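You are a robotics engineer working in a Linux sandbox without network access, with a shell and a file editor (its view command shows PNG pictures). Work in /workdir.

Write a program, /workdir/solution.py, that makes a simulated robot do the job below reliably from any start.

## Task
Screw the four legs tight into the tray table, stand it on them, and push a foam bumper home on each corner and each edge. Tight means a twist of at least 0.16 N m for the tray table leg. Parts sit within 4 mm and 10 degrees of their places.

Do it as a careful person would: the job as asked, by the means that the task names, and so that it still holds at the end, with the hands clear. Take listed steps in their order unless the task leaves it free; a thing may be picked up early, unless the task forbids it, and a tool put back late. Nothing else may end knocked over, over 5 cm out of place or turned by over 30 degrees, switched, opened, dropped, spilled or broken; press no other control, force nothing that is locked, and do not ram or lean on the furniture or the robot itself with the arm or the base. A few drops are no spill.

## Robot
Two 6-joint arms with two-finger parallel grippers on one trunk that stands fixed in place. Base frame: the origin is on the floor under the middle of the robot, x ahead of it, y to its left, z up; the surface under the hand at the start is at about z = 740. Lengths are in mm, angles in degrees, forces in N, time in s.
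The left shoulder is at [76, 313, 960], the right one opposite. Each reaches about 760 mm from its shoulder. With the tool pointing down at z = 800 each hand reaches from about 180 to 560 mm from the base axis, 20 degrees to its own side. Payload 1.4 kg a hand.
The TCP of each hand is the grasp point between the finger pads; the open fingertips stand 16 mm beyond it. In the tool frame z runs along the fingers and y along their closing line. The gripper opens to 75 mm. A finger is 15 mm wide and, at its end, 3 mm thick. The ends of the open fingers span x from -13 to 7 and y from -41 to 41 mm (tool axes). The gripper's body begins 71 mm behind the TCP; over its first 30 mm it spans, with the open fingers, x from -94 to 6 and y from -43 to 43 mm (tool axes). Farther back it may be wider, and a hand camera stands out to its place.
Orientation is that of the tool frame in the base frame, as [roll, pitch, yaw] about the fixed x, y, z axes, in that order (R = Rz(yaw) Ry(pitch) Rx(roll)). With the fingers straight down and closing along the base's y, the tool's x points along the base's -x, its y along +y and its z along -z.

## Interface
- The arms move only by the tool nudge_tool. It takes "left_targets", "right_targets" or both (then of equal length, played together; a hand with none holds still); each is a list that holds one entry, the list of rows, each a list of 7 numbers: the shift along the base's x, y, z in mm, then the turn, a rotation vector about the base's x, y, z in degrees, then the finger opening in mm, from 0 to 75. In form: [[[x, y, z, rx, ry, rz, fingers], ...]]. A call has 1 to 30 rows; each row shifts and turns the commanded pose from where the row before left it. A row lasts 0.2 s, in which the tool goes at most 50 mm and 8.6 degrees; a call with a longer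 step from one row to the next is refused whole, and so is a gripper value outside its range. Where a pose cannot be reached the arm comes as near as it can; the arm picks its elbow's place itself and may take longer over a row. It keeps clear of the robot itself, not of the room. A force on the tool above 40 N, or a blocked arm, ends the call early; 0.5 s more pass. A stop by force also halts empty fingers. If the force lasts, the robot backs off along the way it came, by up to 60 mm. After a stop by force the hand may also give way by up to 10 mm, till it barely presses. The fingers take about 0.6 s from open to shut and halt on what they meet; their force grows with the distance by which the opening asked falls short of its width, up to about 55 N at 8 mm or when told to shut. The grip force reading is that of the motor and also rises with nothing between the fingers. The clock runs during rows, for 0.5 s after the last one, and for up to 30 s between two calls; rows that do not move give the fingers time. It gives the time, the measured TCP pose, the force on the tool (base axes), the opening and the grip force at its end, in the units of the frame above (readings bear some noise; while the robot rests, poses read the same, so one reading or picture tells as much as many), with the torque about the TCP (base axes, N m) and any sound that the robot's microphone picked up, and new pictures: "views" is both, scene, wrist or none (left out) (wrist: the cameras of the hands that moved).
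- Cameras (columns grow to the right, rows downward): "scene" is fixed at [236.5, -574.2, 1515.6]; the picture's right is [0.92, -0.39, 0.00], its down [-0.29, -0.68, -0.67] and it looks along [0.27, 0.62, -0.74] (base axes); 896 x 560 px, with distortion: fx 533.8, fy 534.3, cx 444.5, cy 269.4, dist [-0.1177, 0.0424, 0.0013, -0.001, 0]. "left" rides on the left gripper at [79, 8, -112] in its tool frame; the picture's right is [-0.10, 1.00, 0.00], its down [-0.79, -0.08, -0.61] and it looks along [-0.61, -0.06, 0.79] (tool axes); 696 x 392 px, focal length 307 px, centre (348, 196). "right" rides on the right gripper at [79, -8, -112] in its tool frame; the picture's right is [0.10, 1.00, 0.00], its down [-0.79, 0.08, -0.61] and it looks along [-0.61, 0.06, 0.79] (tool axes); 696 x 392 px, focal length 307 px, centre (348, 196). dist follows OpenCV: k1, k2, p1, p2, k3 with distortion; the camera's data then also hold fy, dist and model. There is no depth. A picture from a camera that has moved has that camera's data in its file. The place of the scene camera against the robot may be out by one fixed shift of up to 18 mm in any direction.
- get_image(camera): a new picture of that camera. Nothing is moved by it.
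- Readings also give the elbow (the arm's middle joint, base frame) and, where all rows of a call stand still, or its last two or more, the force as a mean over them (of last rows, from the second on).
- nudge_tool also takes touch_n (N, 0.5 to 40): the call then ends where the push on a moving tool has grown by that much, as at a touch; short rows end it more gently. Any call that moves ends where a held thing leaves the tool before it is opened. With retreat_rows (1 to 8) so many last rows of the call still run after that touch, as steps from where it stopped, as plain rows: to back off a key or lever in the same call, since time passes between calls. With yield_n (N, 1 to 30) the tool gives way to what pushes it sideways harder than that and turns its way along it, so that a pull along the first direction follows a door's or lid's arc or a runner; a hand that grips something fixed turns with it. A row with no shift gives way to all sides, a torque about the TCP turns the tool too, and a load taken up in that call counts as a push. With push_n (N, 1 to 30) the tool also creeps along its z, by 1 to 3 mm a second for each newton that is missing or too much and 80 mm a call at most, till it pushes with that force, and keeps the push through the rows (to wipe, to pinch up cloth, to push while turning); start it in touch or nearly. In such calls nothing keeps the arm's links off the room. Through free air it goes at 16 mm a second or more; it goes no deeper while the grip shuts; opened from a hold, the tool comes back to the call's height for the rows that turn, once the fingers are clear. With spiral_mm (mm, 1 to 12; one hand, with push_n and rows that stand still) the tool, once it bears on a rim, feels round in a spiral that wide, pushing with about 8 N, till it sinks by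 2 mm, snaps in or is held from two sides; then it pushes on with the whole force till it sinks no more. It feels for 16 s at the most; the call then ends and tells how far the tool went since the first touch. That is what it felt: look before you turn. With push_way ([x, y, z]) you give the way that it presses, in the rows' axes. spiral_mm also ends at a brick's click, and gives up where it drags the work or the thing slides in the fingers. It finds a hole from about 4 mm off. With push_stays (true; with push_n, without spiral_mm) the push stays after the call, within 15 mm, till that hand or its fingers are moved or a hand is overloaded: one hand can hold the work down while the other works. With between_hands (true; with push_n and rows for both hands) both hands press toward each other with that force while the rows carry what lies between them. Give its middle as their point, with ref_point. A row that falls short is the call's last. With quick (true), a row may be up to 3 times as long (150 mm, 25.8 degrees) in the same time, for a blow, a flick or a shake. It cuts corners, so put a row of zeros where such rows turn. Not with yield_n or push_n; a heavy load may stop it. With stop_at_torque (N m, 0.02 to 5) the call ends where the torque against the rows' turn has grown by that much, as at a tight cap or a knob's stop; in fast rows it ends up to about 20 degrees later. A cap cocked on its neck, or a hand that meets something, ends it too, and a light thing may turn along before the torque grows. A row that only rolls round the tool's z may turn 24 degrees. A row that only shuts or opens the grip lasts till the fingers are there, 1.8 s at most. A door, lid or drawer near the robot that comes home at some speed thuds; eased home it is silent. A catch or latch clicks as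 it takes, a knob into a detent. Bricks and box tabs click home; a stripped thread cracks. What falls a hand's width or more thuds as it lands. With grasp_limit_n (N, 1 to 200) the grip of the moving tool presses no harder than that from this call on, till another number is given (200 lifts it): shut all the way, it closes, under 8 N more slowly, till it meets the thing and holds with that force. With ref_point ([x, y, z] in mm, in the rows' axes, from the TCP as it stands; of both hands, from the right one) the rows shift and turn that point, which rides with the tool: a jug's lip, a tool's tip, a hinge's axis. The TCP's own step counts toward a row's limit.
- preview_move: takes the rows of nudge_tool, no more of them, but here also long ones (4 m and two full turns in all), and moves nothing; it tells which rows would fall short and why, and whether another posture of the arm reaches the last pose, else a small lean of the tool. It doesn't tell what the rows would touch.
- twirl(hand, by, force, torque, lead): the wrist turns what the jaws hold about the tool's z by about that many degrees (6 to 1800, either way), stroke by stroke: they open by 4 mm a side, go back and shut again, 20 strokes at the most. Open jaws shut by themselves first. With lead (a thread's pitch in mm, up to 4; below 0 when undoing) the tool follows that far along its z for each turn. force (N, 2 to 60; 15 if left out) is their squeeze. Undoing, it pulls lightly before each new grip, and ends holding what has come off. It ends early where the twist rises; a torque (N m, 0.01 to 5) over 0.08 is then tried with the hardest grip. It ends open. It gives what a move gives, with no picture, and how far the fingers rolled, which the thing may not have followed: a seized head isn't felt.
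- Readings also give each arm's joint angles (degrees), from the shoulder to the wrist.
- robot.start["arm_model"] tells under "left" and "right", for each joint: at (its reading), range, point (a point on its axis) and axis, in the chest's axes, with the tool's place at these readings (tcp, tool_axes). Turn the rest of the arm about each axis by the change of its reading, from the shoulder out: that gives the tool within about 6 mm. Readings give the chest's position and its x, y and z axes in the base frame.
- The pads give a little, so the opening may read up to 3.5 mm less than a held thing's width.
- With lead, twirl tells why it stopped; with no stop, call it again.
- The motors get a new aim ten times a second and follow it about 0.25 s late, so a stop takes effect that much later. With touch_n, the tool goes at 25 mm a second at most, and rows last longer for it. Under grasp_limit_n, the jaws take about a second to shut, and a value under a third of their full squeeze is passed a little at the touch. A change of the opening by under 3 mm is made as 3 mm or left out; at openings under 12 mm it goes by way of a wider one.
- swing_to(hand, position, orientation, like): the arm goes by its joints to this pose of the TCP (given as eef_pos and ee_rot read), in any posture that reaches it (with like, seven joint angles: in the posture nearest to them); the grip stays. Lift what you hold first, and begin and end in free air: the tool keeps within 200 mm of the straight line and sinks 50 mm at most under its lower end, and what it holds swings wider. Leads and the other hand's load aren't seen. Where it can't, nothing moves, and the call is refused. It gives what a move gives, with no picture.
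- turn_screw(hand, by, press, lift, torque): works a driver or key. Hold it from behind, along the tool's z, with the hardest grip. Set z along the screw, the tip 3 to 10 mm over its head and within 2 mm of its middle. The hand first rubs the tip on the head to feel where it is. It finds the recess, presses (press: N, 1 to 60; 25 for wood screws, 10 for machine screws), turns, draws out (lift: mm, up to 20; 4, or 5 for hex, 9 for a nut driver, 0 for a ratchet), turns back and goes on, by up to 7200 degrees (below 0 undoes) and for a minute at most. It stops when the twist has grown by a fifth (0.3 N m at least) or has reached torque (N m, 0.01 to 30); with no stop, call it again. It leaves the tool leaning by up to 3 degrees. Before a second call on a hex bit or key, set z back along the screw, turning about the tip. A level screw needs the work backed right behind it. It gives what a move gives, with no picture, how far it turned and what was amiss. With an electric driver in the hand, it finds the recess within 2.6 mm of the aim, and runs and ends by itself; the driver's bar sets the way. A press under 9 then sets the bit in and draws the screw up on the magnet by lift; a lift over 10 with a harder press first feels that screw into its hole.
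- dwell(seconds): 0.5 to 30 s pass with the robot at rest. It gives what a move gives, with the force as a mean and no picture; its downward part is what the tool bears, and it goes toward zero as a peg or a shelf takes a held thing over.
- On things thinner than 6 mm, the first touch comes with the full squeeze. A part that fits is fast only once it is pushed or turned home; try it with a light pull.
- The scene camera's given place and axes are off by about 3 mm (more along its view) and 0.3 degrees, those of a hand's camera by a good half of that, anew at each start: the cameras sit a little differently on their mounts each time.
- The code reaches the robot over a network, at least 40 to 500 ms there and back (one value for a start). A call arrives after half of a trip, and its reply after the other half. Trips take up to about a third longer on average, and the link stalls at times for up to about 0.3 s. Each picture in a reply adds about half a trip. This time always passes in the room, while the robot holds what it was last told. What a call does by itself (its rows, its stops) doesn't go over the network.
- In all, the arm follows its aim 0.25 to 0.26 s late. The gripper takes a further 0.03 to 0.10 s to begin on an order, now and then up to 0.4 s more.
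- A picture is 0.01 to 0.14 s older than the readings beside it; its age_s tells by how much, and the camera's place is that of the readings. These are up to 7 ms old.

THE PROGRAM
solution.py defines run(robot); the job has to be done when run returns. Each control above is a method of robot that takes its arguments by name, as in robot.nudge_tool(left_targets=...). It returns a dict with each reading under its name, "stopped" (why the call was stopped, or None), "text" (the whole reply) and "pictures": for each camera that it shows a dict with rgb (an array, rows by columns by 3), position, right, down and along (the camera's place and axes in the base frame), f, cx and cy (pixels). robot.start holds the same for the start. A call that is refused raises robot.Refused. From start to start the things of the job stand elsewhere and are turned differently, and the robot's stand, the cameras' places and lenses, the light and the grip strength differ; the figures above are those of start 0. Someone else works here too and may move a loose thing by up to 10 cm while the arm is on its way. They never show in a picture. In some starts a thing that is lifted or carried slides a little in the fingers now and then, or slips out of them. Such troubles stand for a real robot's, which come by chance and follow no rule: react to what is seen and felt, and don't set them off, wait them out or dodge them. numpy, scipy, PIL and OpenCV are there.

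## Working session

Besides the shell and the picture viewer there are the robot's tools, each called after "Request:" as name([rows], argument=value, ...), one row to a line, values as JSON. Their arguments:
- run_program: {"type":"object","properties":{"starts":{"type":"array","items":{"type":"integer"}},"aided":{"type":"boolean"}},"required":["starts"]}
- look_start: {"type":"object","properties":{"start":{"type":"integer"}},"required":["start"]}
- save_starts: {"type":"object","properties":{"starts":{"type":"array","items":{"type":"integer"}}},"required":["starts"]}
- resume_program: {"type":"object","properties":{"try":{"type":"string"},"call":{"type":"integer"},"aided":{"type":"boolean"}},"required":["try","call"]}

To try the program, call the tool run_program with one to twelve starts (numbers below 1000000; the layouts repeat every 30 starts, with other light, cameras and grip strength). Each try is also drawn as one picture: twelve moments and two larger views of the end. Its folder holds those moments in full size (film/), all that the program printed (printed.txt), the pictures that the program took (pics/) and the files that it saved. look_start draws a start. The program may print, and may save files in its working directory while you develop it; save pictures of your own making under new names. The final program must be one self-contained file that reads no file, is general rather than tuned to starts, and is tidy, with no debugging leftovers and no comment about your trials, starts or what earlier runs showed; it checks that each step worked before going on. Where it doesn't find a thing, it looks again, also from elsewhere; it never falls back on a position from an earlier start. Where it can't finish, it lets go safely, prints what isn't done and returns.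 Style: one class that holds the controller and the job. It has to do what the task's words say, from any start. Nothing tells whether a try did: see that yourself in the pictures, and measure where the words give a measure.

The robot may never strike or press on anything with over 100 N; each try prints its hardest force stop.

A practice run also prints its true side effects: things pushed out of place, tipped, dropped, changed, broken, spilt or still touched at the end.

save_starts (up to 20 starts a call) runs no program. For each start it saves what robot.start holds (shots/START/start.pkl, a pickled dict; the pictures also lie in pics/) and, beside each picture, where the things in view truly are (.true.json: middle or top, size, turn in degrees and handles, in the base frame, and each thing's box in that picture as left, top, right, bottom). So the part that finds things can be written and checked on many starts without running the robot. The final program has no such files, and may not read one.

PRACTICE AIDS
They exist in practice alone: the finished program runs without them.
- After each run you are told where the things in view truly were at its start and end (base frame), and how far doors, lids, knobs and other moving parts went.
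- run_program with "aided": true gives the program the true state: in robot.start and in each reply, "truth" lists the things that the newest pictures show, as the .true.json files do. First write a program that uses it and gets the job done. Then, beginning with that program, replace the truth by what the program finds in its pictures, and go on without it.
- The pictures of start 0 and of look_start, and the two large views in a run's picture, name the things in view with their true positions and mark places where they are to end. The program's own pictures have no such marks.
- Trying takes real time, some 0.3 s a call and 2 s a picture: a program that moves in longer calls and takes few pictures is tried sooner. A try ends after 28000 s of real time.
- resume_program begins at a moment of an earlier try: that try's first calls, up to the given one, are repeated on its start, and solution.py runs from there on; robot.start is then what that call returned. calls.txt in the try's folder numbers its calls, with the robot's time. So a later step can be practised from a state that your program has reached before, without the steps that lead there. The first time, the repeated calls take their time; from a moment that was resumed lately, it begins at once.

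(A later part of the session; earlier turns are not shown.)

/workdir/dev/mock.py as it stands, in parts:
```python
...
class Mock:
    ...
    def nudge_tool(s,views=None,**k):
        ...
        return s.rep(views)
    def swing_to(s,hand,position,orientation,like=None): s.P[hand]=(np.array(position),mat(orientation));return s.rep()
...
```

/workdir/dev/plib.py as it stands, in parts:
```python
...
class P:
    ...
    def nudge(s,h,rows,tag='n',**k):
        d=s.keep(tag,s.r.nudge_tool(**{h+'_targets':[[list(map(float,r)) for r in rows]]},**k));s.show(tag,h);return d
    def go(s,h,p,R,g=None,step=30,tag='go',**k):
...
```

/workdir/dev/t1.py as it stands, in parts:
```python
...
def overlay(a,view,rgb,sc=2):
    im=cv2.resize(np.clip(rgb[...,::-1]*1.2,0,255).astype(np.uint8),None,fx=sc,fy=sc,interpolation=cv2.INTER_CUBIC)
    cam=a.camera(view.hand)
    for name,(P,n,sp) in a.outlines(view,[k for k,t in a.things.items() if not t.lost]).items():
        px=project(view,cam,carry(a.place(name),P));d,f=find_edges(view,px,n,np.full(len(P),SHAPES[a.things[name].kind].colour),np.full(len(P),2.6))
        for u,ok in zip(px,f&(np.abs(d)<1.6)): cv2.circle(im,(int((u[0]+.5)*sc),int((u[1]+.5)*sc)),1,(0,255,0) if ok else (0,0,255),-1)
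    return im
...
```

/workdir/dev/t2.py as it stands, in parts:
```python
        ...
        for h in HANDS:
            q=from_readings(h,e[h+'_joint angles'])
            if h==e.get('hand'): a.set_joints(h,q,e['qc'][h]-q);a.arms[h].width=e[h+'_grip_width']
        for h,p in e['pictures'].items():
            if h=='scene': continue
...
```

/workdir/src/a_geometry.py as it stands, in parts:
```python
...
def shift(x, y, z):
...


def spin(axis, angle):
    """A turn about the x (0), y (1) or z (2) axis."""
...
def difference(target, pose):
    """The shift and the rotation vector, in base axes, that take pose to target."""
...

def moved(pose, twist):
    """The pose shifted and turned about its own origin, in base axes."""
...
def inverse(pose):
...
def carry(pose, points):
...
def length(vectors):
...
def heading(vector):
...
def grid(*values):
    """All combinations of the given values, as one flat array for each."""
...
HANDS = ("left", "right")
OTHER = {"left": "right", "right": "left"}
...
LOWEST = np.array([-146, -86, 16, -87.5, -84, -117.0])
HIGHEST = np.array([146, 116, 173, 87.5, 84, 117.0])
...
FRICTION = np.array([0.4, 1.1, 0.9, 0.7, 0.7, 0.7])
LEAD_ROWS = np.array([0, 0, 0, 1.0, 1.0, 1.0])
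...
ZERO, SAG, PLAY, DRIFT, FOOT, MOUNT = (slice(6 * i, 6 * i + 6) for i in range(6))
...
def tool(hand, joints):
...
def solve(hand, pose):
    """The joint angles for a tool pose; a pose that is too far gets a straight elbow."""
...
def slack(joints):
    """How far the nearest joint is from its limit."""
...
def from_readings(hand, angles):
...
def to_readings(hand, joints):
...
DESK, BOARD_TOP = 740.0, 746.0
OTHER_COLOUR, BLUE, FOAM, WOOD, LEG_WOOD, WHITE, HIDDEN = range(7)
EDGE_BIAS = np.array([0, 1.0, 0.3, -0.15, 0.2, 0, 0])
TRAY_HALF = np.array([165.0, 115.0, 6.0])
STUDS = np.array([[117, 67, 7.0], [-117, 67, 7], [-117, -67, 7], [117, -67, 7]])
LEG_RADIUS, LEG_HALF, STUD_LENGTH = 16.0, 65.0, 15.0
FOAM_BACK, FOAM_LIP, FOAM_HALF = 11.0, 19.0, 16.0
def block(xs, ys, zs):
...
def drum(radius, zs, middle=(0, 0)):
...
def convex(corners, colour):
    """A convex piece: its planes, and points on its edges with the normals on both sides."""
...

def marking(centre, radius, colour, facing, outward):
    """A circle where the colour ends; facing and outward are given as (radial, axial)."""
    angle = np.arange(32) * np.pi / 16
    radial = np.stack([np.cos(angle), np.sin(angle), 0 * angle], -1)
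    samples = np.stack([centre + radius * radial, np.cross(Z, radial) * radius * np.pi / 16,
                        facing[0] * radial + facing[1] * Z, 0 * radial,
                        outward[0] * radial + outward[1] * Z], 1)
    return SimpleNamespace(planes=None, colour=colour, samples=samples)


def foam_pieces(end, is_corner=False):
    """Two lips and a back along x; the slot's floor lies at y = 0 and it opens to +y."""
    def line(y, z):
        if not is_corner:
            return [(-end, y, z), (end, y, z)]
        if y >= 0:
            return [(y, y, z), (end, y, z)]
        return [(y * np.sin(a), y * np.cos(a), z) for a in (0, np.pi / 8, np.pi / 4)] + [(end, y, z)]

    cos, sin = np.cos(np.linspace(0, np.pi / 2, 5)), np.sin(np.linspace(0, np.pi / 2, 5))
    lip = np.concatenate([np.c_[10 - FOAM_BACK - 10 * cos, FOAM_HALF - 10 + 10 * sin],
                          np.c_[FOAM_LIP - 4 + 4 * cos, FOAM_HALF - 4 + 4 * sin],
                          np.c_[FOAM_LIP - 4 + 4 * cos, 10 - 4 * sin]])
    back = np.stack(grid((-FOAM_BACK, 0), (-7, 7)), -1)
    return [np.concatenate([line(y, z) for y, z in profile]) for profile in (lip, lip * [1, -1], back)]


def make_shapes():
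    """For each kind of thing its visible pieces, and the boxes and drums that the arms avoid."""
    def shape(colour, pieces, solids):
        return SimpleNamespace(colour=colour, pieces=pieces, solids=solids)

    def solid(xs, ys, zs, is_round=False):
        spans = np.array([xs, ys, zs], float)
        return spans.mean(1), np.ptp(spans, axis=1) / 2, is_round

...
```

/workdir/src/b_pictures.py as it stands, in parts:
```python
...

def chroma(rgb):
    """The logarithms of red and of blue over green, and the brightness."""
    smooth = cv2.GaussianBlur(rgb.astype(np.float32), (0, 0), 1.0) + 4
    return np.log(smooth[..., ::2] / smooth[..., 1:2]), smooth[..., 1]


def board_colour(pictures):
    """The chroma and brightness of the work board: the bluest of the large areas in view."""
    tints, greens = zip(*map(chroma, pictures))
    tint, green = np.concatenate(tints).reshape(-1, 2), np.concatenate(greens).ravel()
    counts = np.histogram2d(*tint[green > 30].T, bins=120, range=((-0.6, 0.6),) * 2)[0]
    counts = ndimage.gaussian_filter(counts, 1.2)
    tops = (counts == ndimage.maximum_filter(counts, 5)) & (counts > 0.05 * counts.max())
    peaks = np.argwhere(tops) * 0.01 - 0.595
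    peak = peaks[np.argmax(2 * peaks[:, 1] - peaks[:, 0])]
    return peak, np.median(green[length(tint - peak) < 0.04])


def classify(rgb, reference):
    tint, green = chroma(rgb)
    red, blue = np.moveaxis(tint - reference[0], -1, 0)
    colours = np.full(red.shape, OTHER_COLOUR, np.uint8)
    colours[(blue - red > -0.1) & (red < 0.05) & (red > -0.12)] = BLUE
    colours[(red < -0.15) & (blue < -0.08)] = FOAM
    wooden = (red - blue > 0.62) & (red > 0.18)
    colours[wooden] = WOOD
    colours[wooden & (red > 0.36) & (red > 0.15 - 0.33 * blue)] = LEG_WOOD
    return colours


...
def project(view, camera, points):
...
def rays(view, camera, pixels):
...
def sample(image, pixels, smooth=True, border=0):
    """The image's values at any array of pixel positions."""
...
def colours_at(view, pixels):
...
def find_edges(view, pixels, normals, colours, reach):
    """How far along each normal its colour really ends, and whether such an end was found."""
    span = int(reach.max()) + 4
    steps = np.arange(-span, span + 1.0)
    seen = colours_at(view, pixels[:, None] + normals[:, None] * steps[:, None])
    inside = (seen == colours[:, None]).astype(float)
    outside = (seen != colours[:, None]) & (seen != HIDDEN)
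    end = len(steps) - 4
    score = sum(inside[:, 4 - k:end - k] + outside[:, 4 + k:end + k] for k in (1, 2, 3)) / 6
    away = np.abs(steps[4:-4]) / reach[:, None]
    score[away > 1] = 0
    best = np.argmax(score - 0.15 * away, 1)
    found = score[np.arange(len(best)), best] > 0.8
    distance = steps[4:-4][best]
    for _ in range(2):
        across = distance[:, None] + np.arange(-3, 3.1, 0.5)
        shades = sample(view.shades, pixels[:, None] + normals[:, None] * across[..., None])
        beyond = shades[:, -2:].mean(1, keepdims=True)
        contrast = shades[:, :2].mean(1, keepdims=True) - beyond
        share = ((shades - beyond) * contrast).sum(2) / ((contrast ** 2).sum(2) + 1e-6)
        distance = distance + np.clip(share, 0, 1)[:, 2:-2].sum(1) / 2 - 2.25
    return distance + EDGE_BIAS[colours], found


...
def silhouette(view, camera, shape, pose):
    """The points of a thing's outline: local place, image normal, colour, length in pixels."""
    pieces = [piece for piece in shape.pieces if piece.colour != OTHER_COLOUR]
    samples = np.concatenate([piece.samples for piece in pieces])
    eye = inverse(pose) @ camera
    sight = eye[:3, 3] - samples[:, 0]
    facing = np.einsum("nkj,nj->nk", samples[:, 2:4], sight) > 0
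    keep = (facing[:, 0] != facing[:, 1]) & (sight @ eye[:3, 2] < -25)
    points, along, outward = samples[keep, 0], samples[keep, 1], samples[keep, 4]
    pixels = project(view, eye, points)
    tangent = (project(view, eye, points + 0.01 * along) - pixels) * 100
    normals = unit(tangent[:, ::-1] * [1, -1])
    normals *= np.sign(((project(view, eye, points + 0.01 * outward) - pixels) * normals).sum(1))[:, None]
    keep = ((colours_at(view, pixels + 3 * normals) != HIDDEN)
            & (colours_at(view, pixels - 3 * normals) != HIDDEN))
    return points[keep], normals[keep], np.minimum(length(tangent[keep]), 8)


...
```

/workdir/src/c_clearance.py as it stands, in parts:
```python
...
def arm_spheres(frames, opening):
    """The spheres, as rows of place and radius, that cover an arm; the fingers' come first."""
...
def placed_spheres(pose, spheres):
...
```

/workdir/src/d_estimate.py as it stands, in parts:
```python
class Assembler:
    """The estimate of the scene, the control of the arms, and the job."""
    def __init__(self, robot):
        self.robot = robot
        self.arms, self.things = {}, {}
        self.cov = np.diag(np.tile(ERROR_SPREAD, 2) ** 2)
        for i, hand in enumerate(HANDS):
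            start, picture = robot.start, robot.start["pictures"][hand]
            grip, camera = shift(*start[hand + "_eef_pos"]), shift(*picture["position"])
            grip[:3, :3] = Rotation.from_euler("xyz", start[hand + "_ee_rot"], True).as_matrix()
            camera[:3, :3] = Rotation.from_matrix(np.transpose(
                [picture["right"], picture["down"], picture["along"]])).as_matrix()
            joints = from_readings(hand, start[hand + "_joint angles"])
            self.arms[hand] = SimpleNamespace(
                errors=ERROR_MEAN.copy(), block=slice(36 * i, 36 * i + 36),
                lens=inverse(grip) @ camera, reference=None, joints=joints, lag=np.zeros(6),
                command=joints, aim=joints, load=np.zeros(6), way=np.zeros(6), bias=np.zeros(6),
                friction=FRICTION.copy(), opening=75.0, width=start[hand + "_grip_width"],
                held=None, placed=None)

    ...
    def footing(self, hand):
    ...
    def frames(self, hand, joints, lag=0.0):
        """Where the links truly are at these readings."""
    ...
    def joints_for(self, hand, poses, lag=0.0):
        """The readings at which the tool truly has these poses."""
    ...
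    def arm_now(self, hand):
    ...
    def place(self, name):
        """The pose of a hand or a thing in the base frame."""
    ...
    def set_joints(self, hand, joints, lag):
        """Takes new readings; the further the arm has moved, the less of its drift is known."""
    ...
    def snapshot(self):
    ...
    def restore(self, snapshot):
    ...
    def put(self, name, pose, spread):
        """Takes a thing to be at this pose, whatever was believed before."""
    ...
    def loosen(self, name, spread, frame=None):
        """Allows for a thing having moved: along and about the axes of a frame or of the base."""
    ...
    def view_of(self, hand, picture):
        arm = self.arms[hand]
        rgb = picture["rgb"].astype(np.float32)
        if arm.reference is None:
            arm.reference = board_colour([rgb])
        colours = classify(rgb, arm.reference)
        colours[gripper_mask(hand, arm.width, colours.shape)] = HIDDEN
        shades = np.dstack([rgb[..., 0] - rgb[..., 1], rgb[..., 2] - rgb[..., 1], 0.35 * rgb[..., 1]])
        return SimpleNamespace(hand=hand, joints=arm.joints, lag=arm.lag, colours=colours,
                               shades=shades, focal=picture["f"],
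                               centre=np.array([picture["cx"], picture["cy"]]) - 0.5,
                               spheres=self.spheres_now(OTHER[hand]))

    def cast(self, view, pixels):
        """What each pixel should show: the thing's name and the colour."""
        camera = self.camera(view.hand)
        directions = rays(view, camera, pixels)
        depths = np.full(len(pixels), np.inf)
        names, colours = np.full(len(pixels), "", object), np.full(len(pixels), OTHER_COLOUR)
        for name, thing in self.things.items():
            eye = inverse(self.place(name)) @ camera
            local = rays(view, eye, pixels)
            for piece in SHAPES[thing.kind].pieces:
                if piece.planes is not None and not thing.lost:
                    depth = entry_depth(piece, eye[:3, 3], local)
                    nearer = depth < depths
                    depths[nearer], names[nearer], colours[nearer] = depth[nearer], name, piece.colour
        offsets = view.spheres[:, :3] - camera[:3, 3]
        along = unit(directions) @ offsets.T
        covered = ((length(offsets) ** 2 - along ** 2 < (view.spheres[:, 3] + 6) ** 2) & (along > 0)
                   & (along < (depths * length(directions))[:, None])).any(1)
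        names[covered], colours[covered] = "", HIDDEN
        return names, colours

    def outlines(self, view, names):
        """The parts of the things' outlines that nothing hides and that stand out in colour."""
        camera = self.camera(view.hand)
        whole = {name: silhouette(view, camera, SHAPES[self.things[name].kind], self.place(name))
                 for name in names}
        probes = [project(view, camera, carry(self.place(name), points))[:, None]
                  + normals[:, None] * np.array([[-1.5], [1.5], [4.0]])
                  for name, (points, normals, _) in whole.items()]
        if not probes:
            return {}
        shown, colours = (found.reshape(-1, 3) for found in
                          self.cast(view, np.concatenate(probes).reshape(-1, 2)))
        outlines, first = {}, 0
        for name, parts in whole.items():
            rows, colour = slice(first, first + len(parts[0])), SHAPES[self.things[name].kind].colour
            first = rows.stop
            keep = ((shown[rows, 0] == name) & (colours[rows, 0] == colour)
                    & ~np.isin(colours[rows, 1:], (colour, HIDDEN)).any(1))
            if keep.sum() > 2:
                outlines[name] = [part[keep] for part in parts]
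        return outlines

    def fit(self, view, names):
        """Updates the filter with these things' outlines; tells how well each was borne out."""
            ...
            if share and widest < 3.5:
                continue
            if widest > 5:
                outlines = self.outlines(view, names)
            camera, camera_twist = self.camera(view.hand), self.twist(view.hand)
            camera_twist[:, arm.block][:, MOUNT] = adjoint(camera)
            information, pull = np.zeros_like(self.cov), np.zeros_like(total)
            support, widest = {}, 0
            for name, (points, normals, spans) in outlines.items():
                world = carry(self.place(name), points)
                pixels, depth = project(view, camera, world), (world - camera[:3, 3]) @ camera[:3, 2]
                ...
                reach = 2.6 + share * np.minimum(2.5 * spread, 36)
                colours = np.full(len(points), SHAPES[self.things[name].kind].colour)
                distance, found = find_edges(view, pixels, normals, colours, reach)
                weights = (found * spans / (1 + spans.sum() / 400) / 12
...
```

```bash
cd /workdir; python3 - <<'E'
s=open('src/a_geometry.py').read()
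s=s.replace('''OTHER_COLOUR, BLUE, FOAM, WOOD, LEG_WOOD, WHITE, HIDDEN = range(7)
EDGE_BIAS = np.array([0, 1.0, 0.3, -0.15, 0.2, 0, 0])''','''PLAIN, BLUE, FOAM, WOOD, LEG_WOOD, DARK, WHITE, HIDDEN = range(8)
EDGE_BIAS = np.array([0, 1.0, 0.3, -0.15, 0.2, 0.2, 0, 0])''')
i=s.index('def marking(');j=s.index('def foam_pieces')
s=s[:i]+'''def plate_rim(centre):
    """The circle where the tray's wood ends at a stud's plate."""
    angle = np.arange(32) * np.pi / 16
    radial = np.stack([np.cos(angle), np.sin(angle), 0 * angle], -1)
    samples = np.stack([centre - Z / 2 + PLATE_RADIUS * radial, np.cross(Z, radial) * 4,
                        0 * radial + Z, 0 * radial, -radial], 1)
    return SimpleNamespace(planes=None, colour=WOOD, samples=samples)


'''+s[j:]
s=s.replace('LEG_RADIUS, LEG_HALF, STUD_LENGTH = 16.0, 65.0, 15.0','LEG_RADIUS, LEG_HALF, STUD_LENGTH, PLATE_RADIUS = 16.0, 65.0, 15.0, 20.3')
i=s.index('def make_shapes')
s=s[:i]+'''def solid(xs, ys, zs, is_round=False, frame=np.eye(4)):
    """A box or an upright drum that the arms keep clear of."""
    spans = np.array([xs, ys, zs], float)
    return SimpleNamespace(frame=frame @ shift(*spans.mean(1)), half=np.ptp(spans, axis=1) / 2,
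                           is_round=is_round)


def shape(pieces, solids, rests, spacing=10):
    """A kind of thing.  Rests are the ways it can lie on a level at z = 0."""
    seen = [piece for piece in pieces if piece.colour != PLAIN]
    samples = np.concatenate([piece.samples for piece in seen])
    colours = np.concatenate([[piece.colour] * len(piece.samples) for piece in seen])
    inside = samples[:, 0] - samples[:, 4] * spacing / 4
    chosen, distance = [], length(inside)
    for _ in range(56):
        chosen.append(np.argmax(distance))
        distance = np.minimum(distance, length(inside - inside[chosen[-1]]))
    spheres = []
    for part in solids:
        radius = max(part.half.min(), 12 if part.half.max() > 12 else 0)
        centres = block(*(np.linspace(-1, 1, int(np.ceil(span / radius * 1.6)) + 1) * span
                          for span in np.maximum(part.half - radius - 2, 0)))
        spheres.append(np.c_[carry(part.frame, centres), np.full(len(centres), radius + 2)])
    return SimpleNamespace(pieces=pieces, samples=samples, colours=colours, solids=solids,
                           probes=inside[chosen], probe_colours=colours[chosen], rests=rests,
                           spheres=np.concatenate(spheres or [np.zeros((0, 4))]), spacing=spacing)


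def make_shapes():
    across, tall, wide = (-FOAM_BACK, FOAM_LIP), (-FOAM_HALF, FOAM_HALF), (-LEG_RADIUS, LEG_RADIUS)
    flat, on_back = shift(0, 0, FOAM_HALF), shift(0, 0, FOAM_BACK) @ spin(0, 90)
    shapes = {}
    for kind, half in (("long bumper", 113), ("short bumper", 63)):
        shapes[kind] = shape([convex(piece, FOAM) for piece in foam_pieces(half)],
                             [solid((-half, half), across, tall)],
                             [flat, on_back, shift(0, 0, FOAM_LIP) @ spin(0, -90)])
    arm = foam_pieces(49, True)
    shapes["corner bumper"] = shape(
        [convex(piece, FOAM) for piece in arm + [piece[:, [1, 0, 2]] for piece in arm]],
        [solid((-FOAM_BACK, 49), across, tall), solid(across, (-FOAM_BACK, 49), tall)],
        [flat, on_back, shift(0, 0, 47) @ spin(0, -90) @ spin(2, 45)], spacing=8)
    shapes["leg"] = shape(
        [convex(drum(LEG_RADIUS, (-LEG_HALF, 53)), LEG_WOOD),
         convex(drum(LEG_RADIUS, (53, LEG_HALF)), DARK)],
        [solid(wide, wide, (-LEG_HALF, LEG_HALF), True)],
        [shift(0, 0, 14) @ spin(0, 90), shift(0, 0, 30) @ spin(0, 70), shift(0, 0, 30) @ spin(0, 110),
         shift(0, 0, LEG_HALF), shift(0, 0, LEG_HALF) @ spin(0, 180)])
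    slab = np.concatenate([block((-165, 165), (-115, 115), (-4.5, 4.5)),
                           block((-163.5, 163.5), (-113.5, 113.5), (-6, 6))])
    shapes["tray"] = shape(
        [convex(slab, WOOD)] + [convex(drum(PLATE_RADIUS, (6, 7), stud), PLAIN) for stud in STUDS]
        + [plate_rim(stud) for stud in STUDS],
        [solid((-165, 165), (-115, 115), (-6, 6))]
        + [solid((x - 4, x + 4), (y - 4, y + 4), (z, z + STUD_LENGTH), True) for x, y, z in STUDS],
        [shift(0, 0, 6)], spacing=22)
    shapes["board"] = shape([convex(block((-175, 175), (-420, 420), (-6, 0)), BLUE)], [],
                            [np.eye(4)], spacing=40)
    sheet = shift(-96, 0, 0) @ spin(1, 19.9)
    shapes["leaflet"] = shape([convex(carry(sheet, block((0, 1), (-210, 210), (0, 282))), WHITE)],
                              [solid((-4, 90), (-212, 212), (-30, 284), frame=sheet)],
                              [shift(0, 0, DESK - BOARD_TOP)], spacing=40)
    return shapes


SHAPES = make_shapes()
PARTS = (["tray"] + [f"{kind} {i + 1}" for kind, count in
                     (("long bumper", 2), ("short bumper", 2), ("corner bumper", 4), ("leg", 4))
                     for i in range(count)])

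'''
open('src/a_geometry.py','w').write(s)

s=open('src/b_pictures.py').read()
s=s.replace('''    colours = np.full(red.shape, OTHER_COLOUR, np.uint8)
''','''    colours = np.full(red.shape, PLAIN, np.uint8)
    colours[(green < 0.9 * reference[1]) & (blue > -0.2)] = DARK
    colours[(green > 1.5 * reference[1]) & (blue > -0.2) & (red > 0.08)] = WHITE
''').replace("(red > 0.36) & (red > 0.15 - 0.33 * blue)","(red > 0.357) & (red > 0.15 - 0.33 * blue)")
s=s.replace('''    outside = (seen != colours[:, None]) & (seen != HIDDEN)
''','''    outside = BORDERS[colours[:, None], seen]
''')
s=s.replace('''def chroma(rgb):''','''# For the colour that is expected (rows) and the colour that is seen (columns): whether an outline
# can be told between them, and how much it speaks for a thing being there.
#                    plain blue foam wood  leg  dark white hidden
BORDERS = np.array([[0, 0, 0, 0, 0, 0, 0, 0],
                    [1, 0, 0, 0, 0, 0, 1, 0],
                    [1, 1, 0, 1, 1, 1, 1, 0],
                    [1, 1, 1, 0, 1, 1, 1, 0],
                    [1, 1, 1, 1, 0, 1, 1, 0],
                    [1, 1, 1, 1, 1, 0, 1, 0],
                    [1, 1, 0, 0, 0, 0, 0, 0]], bool)
WORTH = np.array([[0, 0, 0, 0, 0, 0, 0, 0],
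                  [-1.5, 1, 0.3, 0.3, 0.3, 0, -1.5, 0],
                  [-1.5, -1.5, 1, -1.5, -0.3, -0.3, -1.5, 0],
                  [-1.5, -1.5, 0, 1, 0.3, 0, -1.5, 0],
                  [-1.5, -1.5, -0.3, -0.6, 1, 0, -1.5, 0],
                  [-1.5, -1.5, -0.3, -1.5, 0, 1, -1.5, 0],
                  [-1.5, -1.5, 0.2, 0.2, 0.2, 0, 1, 0]])


def chroma(rgb):''')
i=s.index('    pieces = [piece for piece in shape.pieces');j=s.index('    sight = eye')
s=s[:i]+'    samples, eye = shape.samples, inverse(pose) @ camera\n'+s[j:]
s=s.replace('''    points, along, outward = samples[keep, 0], samples[keep, 1], samples[keep, 4]
''','''    points, along, outward = samples[keep, 0], samples[keep, 1], samples[keep, 4]
    colours = shape.colours[keep]
''').replace("return points[keep], normals[keep], np.minimum","return points[keep], normals[keep], colours[keep], np.minimum")
open('src/b_pictures.py','w').write(s)

s=open('src/d_estimate.py').read()
s=s.replace('OTHER_COLOUR','PLAIN').replace("(points, normals, _) in whole","(points, normals, _, _) in whole")
s=s.replace('''        shown, colours = (found.reshape(-1, 3) for found in
                          self.cast(view, np.concatenate(probes).reshape(-1, 2)))''','''        shown, colours, _ = (found.reshape(-1, 3) for found in
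                             self.cast(view, np.concatenate(probes).reshape(-1, 2)))''')
s=s.replace('''            rows, colour = slice(first, first + len(parts[0])), SHAPES[self.things[name].kind].colour
''','''            rows, colour = slice(first, first + len(parts[0])), parts[2]
''').replace('''& ~np.isin(colours[rows, 1:], (colour, HIDDEN)).any(1))''','''& BORDERS[colour[:, None], colours[rows, 1:]].all(1))''')
s=s.replace("for name, (points, normals, spans) in outlines","for name, (points, normals, colours, spans) in outlines").replace('''                colours = np.full(len(points), SHAPES[self.things[name].kind].colour)
''','')
s=s.replace("        return names, colours\n","        return names, colours, depths\n").replace("the thing's name and the colour.","the thing's name, the colour and the depth.")
s=s.replace("        self.arms, self.things = {}, {}\n","        self.arms, self.things, self.views = {}, {}, []\n        self.random = np.random.default_rng(0)\n")
s=s.replace("reference=None, joints","reference=board_colour(picture[\"rgb\"]),\n                joints").replace('''        if arm.reference is None:
            arm.reference = board_colour([rgb])
''','')
s+='''    def revisit(self, views, names):
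        """Fits things in earlier views."""
        now = {hand: (arm.joints, arm.lag) for hand, arm in self.arms.items()}
        supports = []
        for view in views:
            self.set_joints(view.hand, view.joints, view.lag)
            supports.append(self.fit(view, names))
        for hand in HANDS:
            self.set_joints(hand, *now[hand])
        return supports

    def unexplained(self, view):
        """The view with what known things account for blanked, its camera, and their depths."""
        arm, (rows, columns) = self.arms[view.hand], view.colours.shape
        now = arm.joints, arm.lag
        arm.joints, arm.lag, arm.placed = view.joints, view.lag, None
        pixels = np.stack(grid(np.arange(1.5, rows, 4), np.arange(1.5, columns, 4))[::-1], -1)
        names, expected, depths = (found.reshape(-1, columns // 4) for found in self.cast(view, pixels))
        camera = self.camera(view.hand)
        (arm.joints, arm.lag), arm.placed = now, None

        def covering(mask):
            return ndimage.binary_dilation(mask).repeat(4, 0).repeat(4, 1)[:rows, :columns]

        colours = view.colours.copy()
        for colour in (FOAM, LEG_WOOD, DARK):
            colours[covering(expected == colour) & (colours == colour)] = HIDDEN
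        colours[covering(expected == HIDDEN)] = HIDDEN
        colours[covering(names == "leaflet") & (colours != WHITE) & (colours != LEG_WOOD)] = WHITE
        depths = np.where(names == "board", 9999, np.minimum(depths, 9999)).astype(np.float32)
        return SimpleNamespace(colours=colours, depths=depths, camera=camera, focal=view.focal,
                               centre=view.centre)

    def levels(self):
        """The heights on which a loose thing may lie."""
        if "tray" in self.things and not self.things["tray"].lost:
            return [BOARD_TOP, self.place("tray")[2, 3] + TRAY_HALF[2]]
        return [BOARD_TOP]

    def search(self, name, views, rests=None):
        """Looks for a thing among what the views show and no known thing accounts for."""
        kind = SHAPES[name.rstrip(" 1234")]
        if name in self.things:
            self.things[name].lost = True
        blanked = [self.unexplained(view) for view in views]
        yaws = {"board": [0], "leaflet": [-30, -15, 0, 15, 30]}.get(name, np.arange(0, 360, 15))
        starts = []
        for level in self.levels():
            for rest in kind.rests if rests is None else rests:
                height = level + rest[2, 3]
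                spots = seeds(blanked, kind, height + (130 if name == "leaflet" else 0), height)
                if level > BOARD_TOP:
                    local = carry(inverse(self.place("tray")), spots)
                    spots = spots[(np.abs(local[:, :2]) < TRAY_HALF[:2]).all(1)]
                turns = spin(2, [0] if name.startswith("leg") and abs(rest[2, 2]) > 0.9 else yaws)
                starts.append((shift(*spots.T)[:, None] @ turns @ shift(0, 0, -rest[2, 3]) @ rest)
                              .reshape(-1, 4, 4))
        spread = np.array([kind.spacing / 2] * 2 + [0, 0, 0, 6])
        if kind.spacing < 20:
            spread[2:5] = (2.5, 4, 4) if name.startswith("leg") else (1, 1, 1)
        pose, score = best_match(blanked, kind, np.concatenate(starts), spread, self.random)
        if score < (0.45 if kind.spacing < 30 else 0.1):
            return False
        self.put(name, pose, spread + [1, 1, 0.4, 0.15, 0.15, 0] if name != "board" else spread)
        if name != "leaflet":
            self.revisit(views, [name])
        return True

    def absorb(self, view):
        """Brings the estimate up to date with a new view, allowing for things that have moved."""
        self.views = self.views[-9:] + [view]
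        names = [name for name, thing in self.things.items() if not thing.lost and name != "leaflet"]
        before = self.snapshot()
        support = self.fit(view, names)
        doubtful = [name for name, found in support.items()
                    if name != "board" and found.pixels > 40 and found.worst < 0.45]
        failed = []
        for _ in range(2):
            if not doubtful:
                break
            self.restore(before)
            for name in set(doubtful) - set(failed):
                free = self.things[name].seat is None
                self.loosen(name, (7, 7, 2, 2, 2, 5) if free else (2, 2, 2, 1, 1, 1))
            second = self.fit(view, [name for name in names if name not in failed])
            support.update(second)
            if failed:
                break
            failed = [name for name in doubtful if name not in second or second[name].worst < 0.55]
            doubtful = doubtful if failed else []
        for name in failed:
            thing = self.things[name]
            if thing.parent is None and support[name].pixels > 80 and support[name].share < 0.5:
                thing.lost = True
        return support

'''
open('src/d_estimate.py','w').write(s)

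s=open('src/b_pictures.py').read()
s=s.replace('''def board_colour(pictures):''','def board_colour(rgb):').replace('''    tints, greens = zip(*map(chroma, pictures))
    tint, green = np.concatenate(tints).reshape(-1, 2), np.concatenate(greens).ravel()
''','''    tint, green = chroma(rgb)
''')
s+='''def seeds(views, kind, seen_at, height):
    """Spots over the desk where the views show a kind's main colour."""
    cells = [np.zeros((0, 2))]
    for view in views:
        solid_colour = ndimage.binary_erosion(view.colours == kind.colours[0], iterations=2)
        pixels = np.argwhere(solid_colour[::3, ::3])[:, ::-1] * 3.0
        directions, origin = rays(view, view.camera, pixels), view.camera[:3, 3]
        directions = directions[directions[:, 2] < -0.1]
        spots = (origin + directions * (seen_at - origin[2]) / directions[:, 2:])[:, :2]
        cells.append(np.round(spots[(np.abs(spots - [560, 50]) < [440, 720]).all(1)] / kind.spacing))
    spots = np.unique(np.concatenate(cells), axis=0) * kind.spacing
    return np.c_[spots, np.full(len(spots), height)]


def match(views, kind, poses):
    """For each pose, how well the views bear out a thing of this kind there: 1 at best."""
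    points = carry(poses, kind.probes)
    worth, count = 0, 0.4 * len(kind.probes)
    for view in views:
        pixels = project(view, view.camera, points)
        depth = (points - view.camera[:3, 3]) @ view.camera[:3, 2]
        seen = colours_at(view, pixels)
        seen[(sample(view.depths, (pixels - 1.5) / 4, smooth=False) < depth - 8) | (depth < 20)] = HIDDEN
        worth = worth + WORTH[kind.probe_colours, seen].sum(-1)
        count = count + (seen != HIDDEN).sum(-1)
    return worth / count


def best_match(views, kind, starts, spread, random):
    """Refines the most promising of the starting poses; gives the best one and its score."""
    if not len(starts):
        return None, -1
    scores = np.concatenate([match(views, kind, part)
                             for part in np.array_split(starts, len(starts) // 3000 + 1)])
    poses = starts[np.argsort(-scores)[:16]]
    for share, keep in ((1, 16), (1, 10), (0.7, 6), (0.5, 4), (0.35, 3), (0.2, 2)):
        steps = random.normal(size=(min(keep, len(poses)), 90, 6)) * spread * share
        steps[:, 0] = 0
        tries = np.repeat(poses[:keep, None], 90, 1)
        turns = Rotation.from_rotvec(steps[..., 3:].reshape(-1, 3), degrees=True).as_matrix()
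        tries[..., :3, :3] = turns.reshape(-1, 90, 3, 3) @ tries[..., :3, :3]
        tries[..., :3, 3] += steps[..., :3]
        scores = match(views, kind, tries)
        order = np.argsort(-scores.max(1))
        poses = tries[order, scores.argmax(1)[order]]
    return poses[0], scores.max()


'''
open('src/b_pictures.py','w').write(s)
E
cat >> src/c_clearance.py <<'E'
ROBOT_SOLIDS = [solid((-100, 174), (-440, 440), (780, 860))] + [
    solid((10, 110), (y - 50, y + 50), (860, 985), True) for y in (-300, 300)]


def gap_to(part, pose, spheres):
    """The distance of each sphere from a solid of a thing that has this pose."""
    local = np.abs(carry(inverse(pose @ part.frame), spheres[..., :3]))
    excess = local - part.half
    if part.is_round:
        excess = np.stack([length(local[..., :2]) - part.half[0], excess[..., 2]], -1)
    return length(np.maximum(excess, 0)) + np.minimum(excess.max(-1), 0) - spheres[..., 3]


def between(first, second):
    """The least distance between two sets of spheres."""
    offsets = first[..., :, None, :] - second[..., None, :, :] * [1, 1, 1, -1]
    return (length(offsets[..., :3]) - offsets[..., 3]).min((-1, -2))


def subdivided(path, step):
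    """A path of joint angles with no joint moving by more than step from point to point."""
    counts = np.ceil(np.abs(np.diff(path, axis=0)).max(1) / step + 1e-6).astype(int)
    return np.concatenate([path[:1]] + [np.linspace(a, b, count + 1)[1:]
                                        for a, b, count in zip(path, path[1:], counts)])


def straight(start, end, count):
    """Poses on the straight way from start, which is left out, to end."""
    twist = difference(end, start)
    return np.array([moved(start, twist * (i + 1) / count) for i in range(count)])


MIRROR = {"left": np.ones(6), "right": np.array([-1, 1, 1, 1, -1, -1.0])}
PARKED = np.array([35, -15, 100, 80, 0, 0.0])
SURVEY = np.array([[-30, 0, 90, 80, 0, 0], [-25, 27, 62, 80, -40, 100], [30, 15, 90, 80, 20, 60],
                   [15, 15, 90, 80, 40, -60], [-15, 30, 75, 80, -40, -100.0]])


E
cat > src/e_motion.py <<'E'
    # ------------------------------------------------------------------------------------ moving

    def read(self, reply):
        for hand, arm in self.arms.items():
            joints = from_readings(hand, reply[hand + "_joint angles"])
            arm.width = reply[hand + "_grip_width"]
            if np.abs(joints - arm.joints).max() + np.abs(arm.command - joints - arm.lag).max() > 0.05:
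                self.set_joints(hand, joints, arm.command - joints)

    def take_over(self, hand):
        """Commands the arm to where it is, so that its command is known again."""
        arm = self.arms[hand]
        arm.command = arm.aim = np.clip(arm.joints, LOWEST, HIGHEST)
        arm.load, arm.way, arm.lag, arm.placed = np.zeros(6), np.zeros(6), np.zeros(6), None
        pose = tool(hand, arm.command)
        angles = Rotation.from_matrix(pose[:3, :3]).as_euler("xyz", degrees=True)
        try:
            self.read(self.robot.swing_to(hand=hand, position=pose[:3, 3].tolist(),
                                          orientation=angles.tolist(),
                                          like=to_readings(hand, arm.command)))
        except self.robot.Refused:
            pass

    def rows_for(self, tracks, hold):
        """Turns tracks of aims and loads into rows that make up for friction and the slow wrist."""
        commands = {}
        for hand, track in tracks.items():
            arm = self.arms[hand]
            track = np.concatenate([track, track[-1:].repeat(hold, 0)])
            steps = np.diff(track, axis=0)[:, :6]
            lead = np.concatenate([(steps[:-1] + steps[1:]) / 2, np.zeros((1, 6))]) * LEAD_ROWS
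            commands[hand] = [arm.command]
            for point, step, ahead in zip(track[1:], steps, lead):
                arm.way = np.where(np.abs(step) > 0.01, np.sign(step), arm.way)
                commands[hand].append(np.clip(
                    point[:6] + point[6:] + ahead + arm.bias + arm.way * arm.friction, LOWEST, HIGHEST))
            arm.aim, arm.load, arm.command = track[-1, :6], track[-1, 6:], commands[hand][-1]
        for _ in range(6):
            poses = {hand: tool(hand, np.array(joints)) for hand, joints in commands.items()}
            rows = {hand: difference(pose[1:], pose[:-1]) for hand, pose in poses.items()}
            too_long = np.any([(length(row[:, :3]) > 49) | (length(row[:, 3:]) > 8.5)
                               for row in rows.values()], 0)
            if not too_long.any():
                break
            for joints in commands.values():
                for i in np.flatnonzero(too_long)[::-1]:
                    joints.insert(i + 1, (joints[i] + joints[i + 1]) / 2)
        return {hand: np.c_[row, np.full(len(row), self.arms[hand].opening)] for hand, row in rows.items()}

    def send(self, rows, **options):
        """Plays rows; after a stop, takes the arms over where they are.  Tells why it stopped."""
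        count = len(next(iter(rows.values())))
        for first in range(0, count, 30):
            targets = {hand + "_targets": [row[first:first + 30].tolist()] for hand, row in rows.items()}
            self.reply = self.robot.nudge_tool(**targets, **options)
            self.read(self.reply)
            if self.reply["stopped"]:
                reply = self.reply
                for hand in rows:
                    self.take_over(hand)
                return reply["stopped"]
        return None

    def drive(self, paths, pace=1.0, hold=1, loads=None):
        """Moves arms together through joint angles.  Loads are command offsets that make forces."""
        points = {}
        for hand, path in paths.items():
            arm, path = self.arms[hand], np.reshape(path, (-1, 6))
            load = np.broadcast_to(0 if loads is None else loads[hand], path.shape)
            start = np.r_[arm.joints if loads is None else arm.aim, arm.load]
            points[hand] = np.vstack([start, np.c_[path, load]])
        rows_needed = 1e-3
        for hand, track in points.items():
            poses = tool(hand, track[:, :6] + track[:, 6:])
            steps = difference(poses[1:], poses[:-1])
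            rows_needed = np.maximum(rows_needed, np.max(
                [length(steps[:, :3]) / 38, length(steps[:, 3:]) / 6.5,
                 np.abs(np.diff(track, axis=0)).max(1) / 7], 0) / pace)
        clock = np.r_[0, np.cumsum(rows_needed)]
        parts = int(np.ceil(clock[-1] / 22))
        before = {hand: self.arms[hand].joints for hand in paths}
        for part in range(parts):
            count = int(np.ceil(clock[-1] / parts * 1.1 + min(clock[-1], 1.5) - 0.3)) or 1
            speeds = np.minimum(np.minimum(np.arange(count) + 1, count - np.arange(count)), 2.5)
            times = (part + np.r_[0, np.cumsum(speeds)] / speeds.sum()) * clock[-1] / parts
            tracks = {hand: np.transpose([np.interp(times, clock, column) for column in track.T])
                      for hand, track in points.items()}
            stopped = self.send(self.rows_for(tracks, hold if part == parts - 1 else 0))
            if stopped:
                raise RuntimeError(f"a move was stopped: {stopped}")
        if loads is None and hold >= 2:
            for hand in paths:
                self.learn_friction(hand, before[hand])

    def learn_friction(self, hand, before):
        arm = self.arms[hand]
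        miss = np.clip(arm.aim - arm.joints, -0.8, 0.8) * (np.abs(arm.aim - before) > 0.05)
        arm.bias = np.clip(arm.bias + 0.55 * miss, -2.5, 2.5)
        arm.friction = np.clip(arm.friction + 0.3 * miss * arm.way, 0.4 * FRICTION, 1.8 * FRICTION)

    def settle(self, hand, pose, tolerance=1.0, point=(0, 0, 0), tries=4):
        """Corrects the tool till a point that rides on it is in place; gives the miss that is left."""
        arm, tip = self.arms[hand], shift(*point)
        for attempt in range(tries + 1):
            miss = difference(pose @ tip, self.place(hand) @ tip)
            miss = max(length(miss[:3]), length(miss[3:]))
            if miss < tolerance or attempt == tries:
                return miss
            goal = self.joints_for(hand, pose, arm.lag)
            worth_it = np.abs(goal - arm.joints) > np.array([6, 7, 7, 10, 10, 20]) * tolerance / 100
            before = arm.joints
            self.send(self.rows_for({hand: np.c_[[np.where(worth_it, before, arm.aim),
                                                  np.where(worth_it, goal, arm.aim)], np.zeros((2, 6))]}, 2))
            self.learn_friction(hand, np.where(worth_it, before, arm.aim))

    def glide(self, hand, poses, pace=0.4, hold=2):
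        """Moves the tool straight to a pose, or through several."""
        if poses.ndim == 2:
            poses = straight(self.place(hand), poses, 4)
        self.drive({hand: self.joints_for(hand, poses)}, pace, hold)

    def grip(self, hand, opening, **options):
        """Sets the fingers and gives the width that they come to."""
        self.arms[hand].opening = float(np.clip(opening, 0, 75))
        self.send({hand: np.array([[0] * 6 + [self.arms[hand].opening]] * 2)}, **options)
        return self.arms[hand].width

    def pictures(self, *hands):
        self.send({hand: np.array([[0] * 6 + [self.arms[hand].opening]]) for hand in hands}, views="wrist")
        return [self.view_of(hand, self.reply["pictures"][hand]) for hand in hands]

    def look(self, hand):
        """Takes a picture and tells how well it bears out each thing."""
        return self.absorb(self.pictures(hand)[0])

    # ---------------------------------------------------------------------------------- planning

    def riders(self, name):
        """All things that move with this hand or thing."""
        return [rider for child, thing in self.things.items() if thing.parent == name
                for rider in [child] + self.riders(child)]

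    def spheres_of(self, names, frame=None):
        """The spheres that cover these things, in the frame of a hand, a thing or the base."""
        return np.concatenate([np.zeros((0, 4))] + [
            placed_spheres(inverse(self.place(frame)) @ self.place(name),
                           SHAPES[self.things[name].kind].spheres) for name in names])

    def spheres_now(self, hand):
        return arm_spheres(self.arm_now(hand)[0], self.arms[hand].width)

    def clearance(self, spheres, ignore=(), floor=True):
        """The least distance of each set of spheres from the things, the desk and the robot's stand."""
        gaps = [gap_to(part, np.eye(4), spheres) for part in ROBOT_SOLIDS]
        if floor:
            board = np.abs(spheres[..., :2] - self.place("board" if self.things else None)[:2, 3])
            level = np.where((board < [178, 423] + spheres[..., 3:]).all(-1), BOARD_TOP, DESK)
            gaps.append(spheres[..., 2] - spheres[..., 3] - level)
        flat = spheres.reshape(-1, 4)
        low, high = (flat[:, :3] - flat[:, 3:]).min(0), (flat[:, :3] + flat[:, 3:]).max(0)
        for name, thing in self.things.items():
            pose = self.place(name)
            for part in SHAPES[thing.kind].solids if name not in ignore else ():
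                middle = (pose @ part.frame)[:3, 3]
                if length(middle - np.clip(middle, low, high)) < length(part.half) + 40:
                    gaps.append(gap_to(part, pose, spheres))
        return np.min(gaps, (0, -1))

    def arm_clearance(self, hand, joints, opening, ignore=(), other=True):
        """The clearance of an arm at these readings; what it holds isn't counted."""
        spheres = arm_spheres(self.frames(hand, joints), opening)
        spheres[..., 3] += np.clip(spheres[..., 3] - 6, 0, 4)
        gaps = self.clearance(spheres, list(ignore) + self.riders(hand))
        if other:
            others = np.concatenate([self.spheres_now(OTHER[hand])[::2]])
            gaps = np.minimum(gaps, between(spheres[..., ::2, :], others) - 25)
        return gaps

    def way_clearance(self, hand, joints):
        """The clearance of an arm and of what it holds, at each of these readings."""
        arm, riders = self.arms[hand], self.riders(hand)
        gaps = self.arm_clearance(hand, joints, max(arm.width, arm.opening))
        if riders:
            spheres = placed_spheres(self.frames(hand, joints)[..., 6, :, :], self.spheres_of(riders, hand))
            gaps = np.minimum(gaps, self.clearance(spheres, riders))
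            gaps = np.minimum(gaps, between(spheres, self.spheres_now(OTHER[hand])[::2]) - 15)
        return gaps

    def route(self, hand, goal):
        """A path of joint angles to the goal that keeps clear of everything, or None."""
        start = self.arms[hand].joints
        ends = np.array([start, goal])
        end_gaps, poses = self.way_clearance(hand, ends), self.frames(hand, ends)[:, 6]

        def raised(end, height):
            options = self.joints_for(hand, shift(0, 0, height * np.array([1, 0.75, 0.5])) @ poses[end])
            fine = slack(options) > -25
            return np.clip(options[np.argmax(fine)], LOWEST + 2, HIGHEST - 2) if fine.any() else ends[end]

        detours = [[]] + [[raised(0, first), raised(1, second)] for first, second in
                          ((40, 40), (100, 40), (40, 100), (100, 100), (170, 170))]
        for _ in range(60):
            middle = (start + goal) / 2 + self.random.normal([0, -20, -10, 0, 0, 0], [15, 15, 15, 15, 15, 30])
            detours.append([raised(0, self.random.uniform(0, 120)), np.clip(middle, LOWEST + 5, HIGHEST - 5),
                            raised(1, self.random.uniform(0, 120))])
        best, least = None, -8
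        for detour in detours:
            path = subdivided(np.array([start, *detour, goal]), 2.5)
            run = np.r_[0, np.cumsum(length(np.diff(tool(hand, path)[:, :3, 3], axis=0)))]
            needed = np.minimum(22, np.minimum(end_gaps[0] - 2 + run / 6, end_gaps[1] - 2 + (run[-1] - run) / 6))
            spare = (self.way_clearance(hand, path) - needed).min()
            if spare > least:
                best, least = path[1:], spare
            if spare >= 0:
                break
        return best

    def travel(self, hand, goal, hold=1):
        """Takes an arm to these joint angles, moving the other one out of the way if need be."""
        other = OTHER[hand]
        path = None
        if self.arm_clearance(hand, goal, self.arms[hand].opening) > min(
                20, self.arm_clearance(hand, goal, self.arms[hand].opening, other=False) - 1):
            path = self.route(hand, goal)
        if path is None and not self.arms[other].held and not self.is_parked(other):
            self.park(other)
        path = self.route(hand, goal) if path is None else path
        if path is None:
            raise RuntimeError(f"the {hand} arm has no free way")
        self.drive({hand: path}, 0.85 if self.arms[hand].held else 1.0, hold)

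    def is_parked(self, hand):
        return np.abs(self.arms[hand].joints - PARKED * MIRROR[hand]).max() < 6

    def park(self, hand):
        if not self.is_parked(hand):
            path = self.route(hand, PARKED * MIRROR[hand])
            if path is None:
                raise RuntimeError(f"the {hand} arm has no free way back")
            self.drive({hand: path}, hold=0)

    def rate(self, hand, poses):
        """The joint angles for sequences of poses, and how awkward each is: infinite if out of reach."""
        rough = solve(hand, inverse(self.footing(hand)) @ poses) - self.arms[hand].errors[ZERO]
        room = slack(rough).min(-1)
        cost = (np.maximum(9 - room, 0) ** 2 / 20 + (np.abs(rough[..., 4]).max(-1) / 70) ** 4
                + (np.abs(rough[..., 5]).max(-1) / 130) ** 2)
        return rough, np.where(room > 2.5, cost, np.inf)

    def feasible(self, hand, poses, costs, opening, ignore=(), margin=2.5, most=400):
        """The costs of sequences of poses, with awkwardness and closeness added; the cheapest only."""
        joints, awkward = self.rate(hand, poses)
        costs, checked = costs + awkward, np.full(len(poses), np.inf)
        order = np.argsort(costs)[:min(most, np.isfinite(costs).sum())]
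        if len(order):
            gaps = self.arm_clearance(hand, joints[order], opening, ignore, other=False).min(-1)
            checked[order] = np.where(gaps > margin, costs[order] + 4 / np.maximum(gaps, 1), np.inf)
        return checked

    # ----------------------------------------------------------------------------------- finding

    def survey(self):
        """Looks over the desk from several sides, finds all things and calibrates the arms."""
        for hand in HANDS:
            self.take_over(hand)
            self.arms[hand].opening = 0.0
        views = []
        for joints in SURVEY:
            self.drive({hand: joints * MIRROR[hand] for hand in HANDS}, hold=2)
            views += self.pictures(*HANDS)
        if not self.search("board", views):
            raise RuntimeError("the work board was not found")
        for name in ["leaflet"] + PARTS:
            self.search(name, views)
        self.revisit(views, [name for name in self.things if name != "leaflet"])
        self.views = views

E
sed -i 's/^def overlay.*/def overlay(a,view,rgb,sc=2):/; s/for name,(P,n,sp) in a.outlines/for name,(P,n,col,sp) in a.outlines/; s/np.full(len(P),SHAPES\[a.things\[name\].kind\].colour)/col/' dev/t1.py
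cat > dev/t7.py <<'E'
from t2 import *
for s in (16,22):
    log=pickle.load(open(f'runs/006_start{s}/log.pkl','rb'))
    a=Assembler(SimpleNamespace(start=log[0]));V={h:[] for h in HANDS}
    for i,e in enumerate(log):
        if 'qc' not in e: continue
        for h in HANDS:
            q=from_readings(h,e[h+'_joint angles'])
            if h==e.get('hand'): a.set_joints(h,q,e['qc'][h]-q);a.arms[h].width=e[h+'_grip_width']
        for h,p in e['pictures'].items():
            if h!='scene' and len(V[h])<40: V[h].append(a.view_of(h,p))
    views=[v for h in HANDS for v in sorted(V[h],key=lambda v:-tool(h,v.joints)[2,3])[:6]]
    for name in ['board','leaflet']+PARTS:
        t=time.time();ok=a.search(name,views);print(name,ok,round(time.time()-t,1),end='; ')
    a.revisit(views,[n for n in a.things if n!='leaflet']);print()
    for k in a.things: M=a.place(k);print(k,M[:3,3],M[:3,2],heading(M[:3,0]).round(1))
E
timeout 500 python3 dev/t7.py
```

```text
board True 0.6; leaflet True 0.3; tray True 0.8; long bumper 1 True 3.2; long bumper 2 True 2.7; short bumper 1 True 2.4; short bumper 2 True 2.2; corner bumper 1 True 2.6; corner bumper 2 True 2.3; corner bumper 3 True 2.4; corner bumper 4 True 2.0; leg 1 True 1.9; leg 2 True 1.8; leg 3 True 1.8; leg 4 True 1.6; 
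board [ 347.79 -242.86  746.  ] [-0.  0.  1.] 0.4
leaflet [ 941.66 -165.6   740.  ] [0. 0. 1.] 20.4
tray [346.84 -87.69 752.72] [ 0. -0.  1.] 90.4
long bumper 1 [ 348.17 -311.53  762.82] [-0.   -0.01  1.  ] 0.4
long bumper 2 [ 348.71 -368.47  767.75] [-0.01  0.99 -0.1 ] 0.4
short bumper 1 [ 269.3  -437.32  762.06] [ 0.   -0.02  1.  ] 0.4
short bumper 2 [ 429.59 -436.16  762.02] [-0.01 -0.02  1.  ] 0.9
corner bumper 1 [229.7 133.  762. ] [-0.01  0.    1.  ] 90.4
corner bumper 2 [319.47 133.4  762.04] [-0.01 -0.    1.  ] 90.1
corner bumper 3 [228.85 232.76 761.68] [-0.01 -0.02  1.  ] 90.0
corner bumper 4 [319.26 233.75 761.62] [-0.01 -0.01  1.  ] 90.6
leg 1 [601.88 144.78 752.5 ] [ 0.58  0.81 -0.04] 143.6
leg 2 [536.96  22.98 756.92] [ 0.48 -0.87 -0.09] 27.9
leg 3 [555.63 -68.09 755.55] [-0.52  0.85  0.1 ] -149.1
leg 4 [593.17  82.55 775.16] [ 0.94 -0.05  0.34] 88.3
board True 0.6; leaflet True 0.4; tray True 1.0; long bumper 1 True 3.0; long bumper 2 True 2.5; short bumper 1 True 2.3; short bumper 2 True 2.2; corner bumper 1 True 2.5; corner bumper 2 True 2.3; corner bumper 3 True 2.2; corner bumper 4 True 2.0; leg 1 True 1.9; leg 2 True 1.9; leg 3 True 1.7; leg 4 True 1.5; 
board [ 350.38 -146.29  746.  ] [-0.  0.  1.] -0.2
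leaflet [982.75 149.74 740.  ] [0. 0. 1.] -9.3
tray [351.55   7.18 752.7 ] [ 0. -0.  1.] 89.8
long bumper 1 [ 350.29 -280.29  762.38] [ 0. -0.  1.] -0.1
long bumper 2 [ 350.49 -213.77  753.93] [0.   1.   0.04] 179.7
short bumper 1 [ 431.32 -345.84  760.45] [-0.    0.01  1.  ] 0.4
short bumper 2 [ 271.22 -342.58  762.54] [-0.    0.02  1.  ] 0.8
corner bumper 1 [326.34 228.89 761.38] [-0.02 -0.01  1.  ] 89.8
corner bumper 2 [236.32 229.04 761.53] [-0.01 -0.02  1.  ] 89.6
corner bumper 3 [327.22 329.01 761.13] [-0.    0.02  1.  ] 90.3
corner bumper 4 [237.03 329.13 762.04] [-0.04  0.01  1.  ] 89.5
leg 1 [500.07 187.84 757.8 ] [ 0.03 -1.   -0.03] 1.5
leg 2 [492.02 284.77 756.83] [ 0.98  0.2  -0.06] 101.1
leg 3 [438.93 212.4  809.85] [-0.  0.  1.] -16.8
leg 4 [461.46 375.73 757.15] [-1.    0.07 -0.03] -94.6
```

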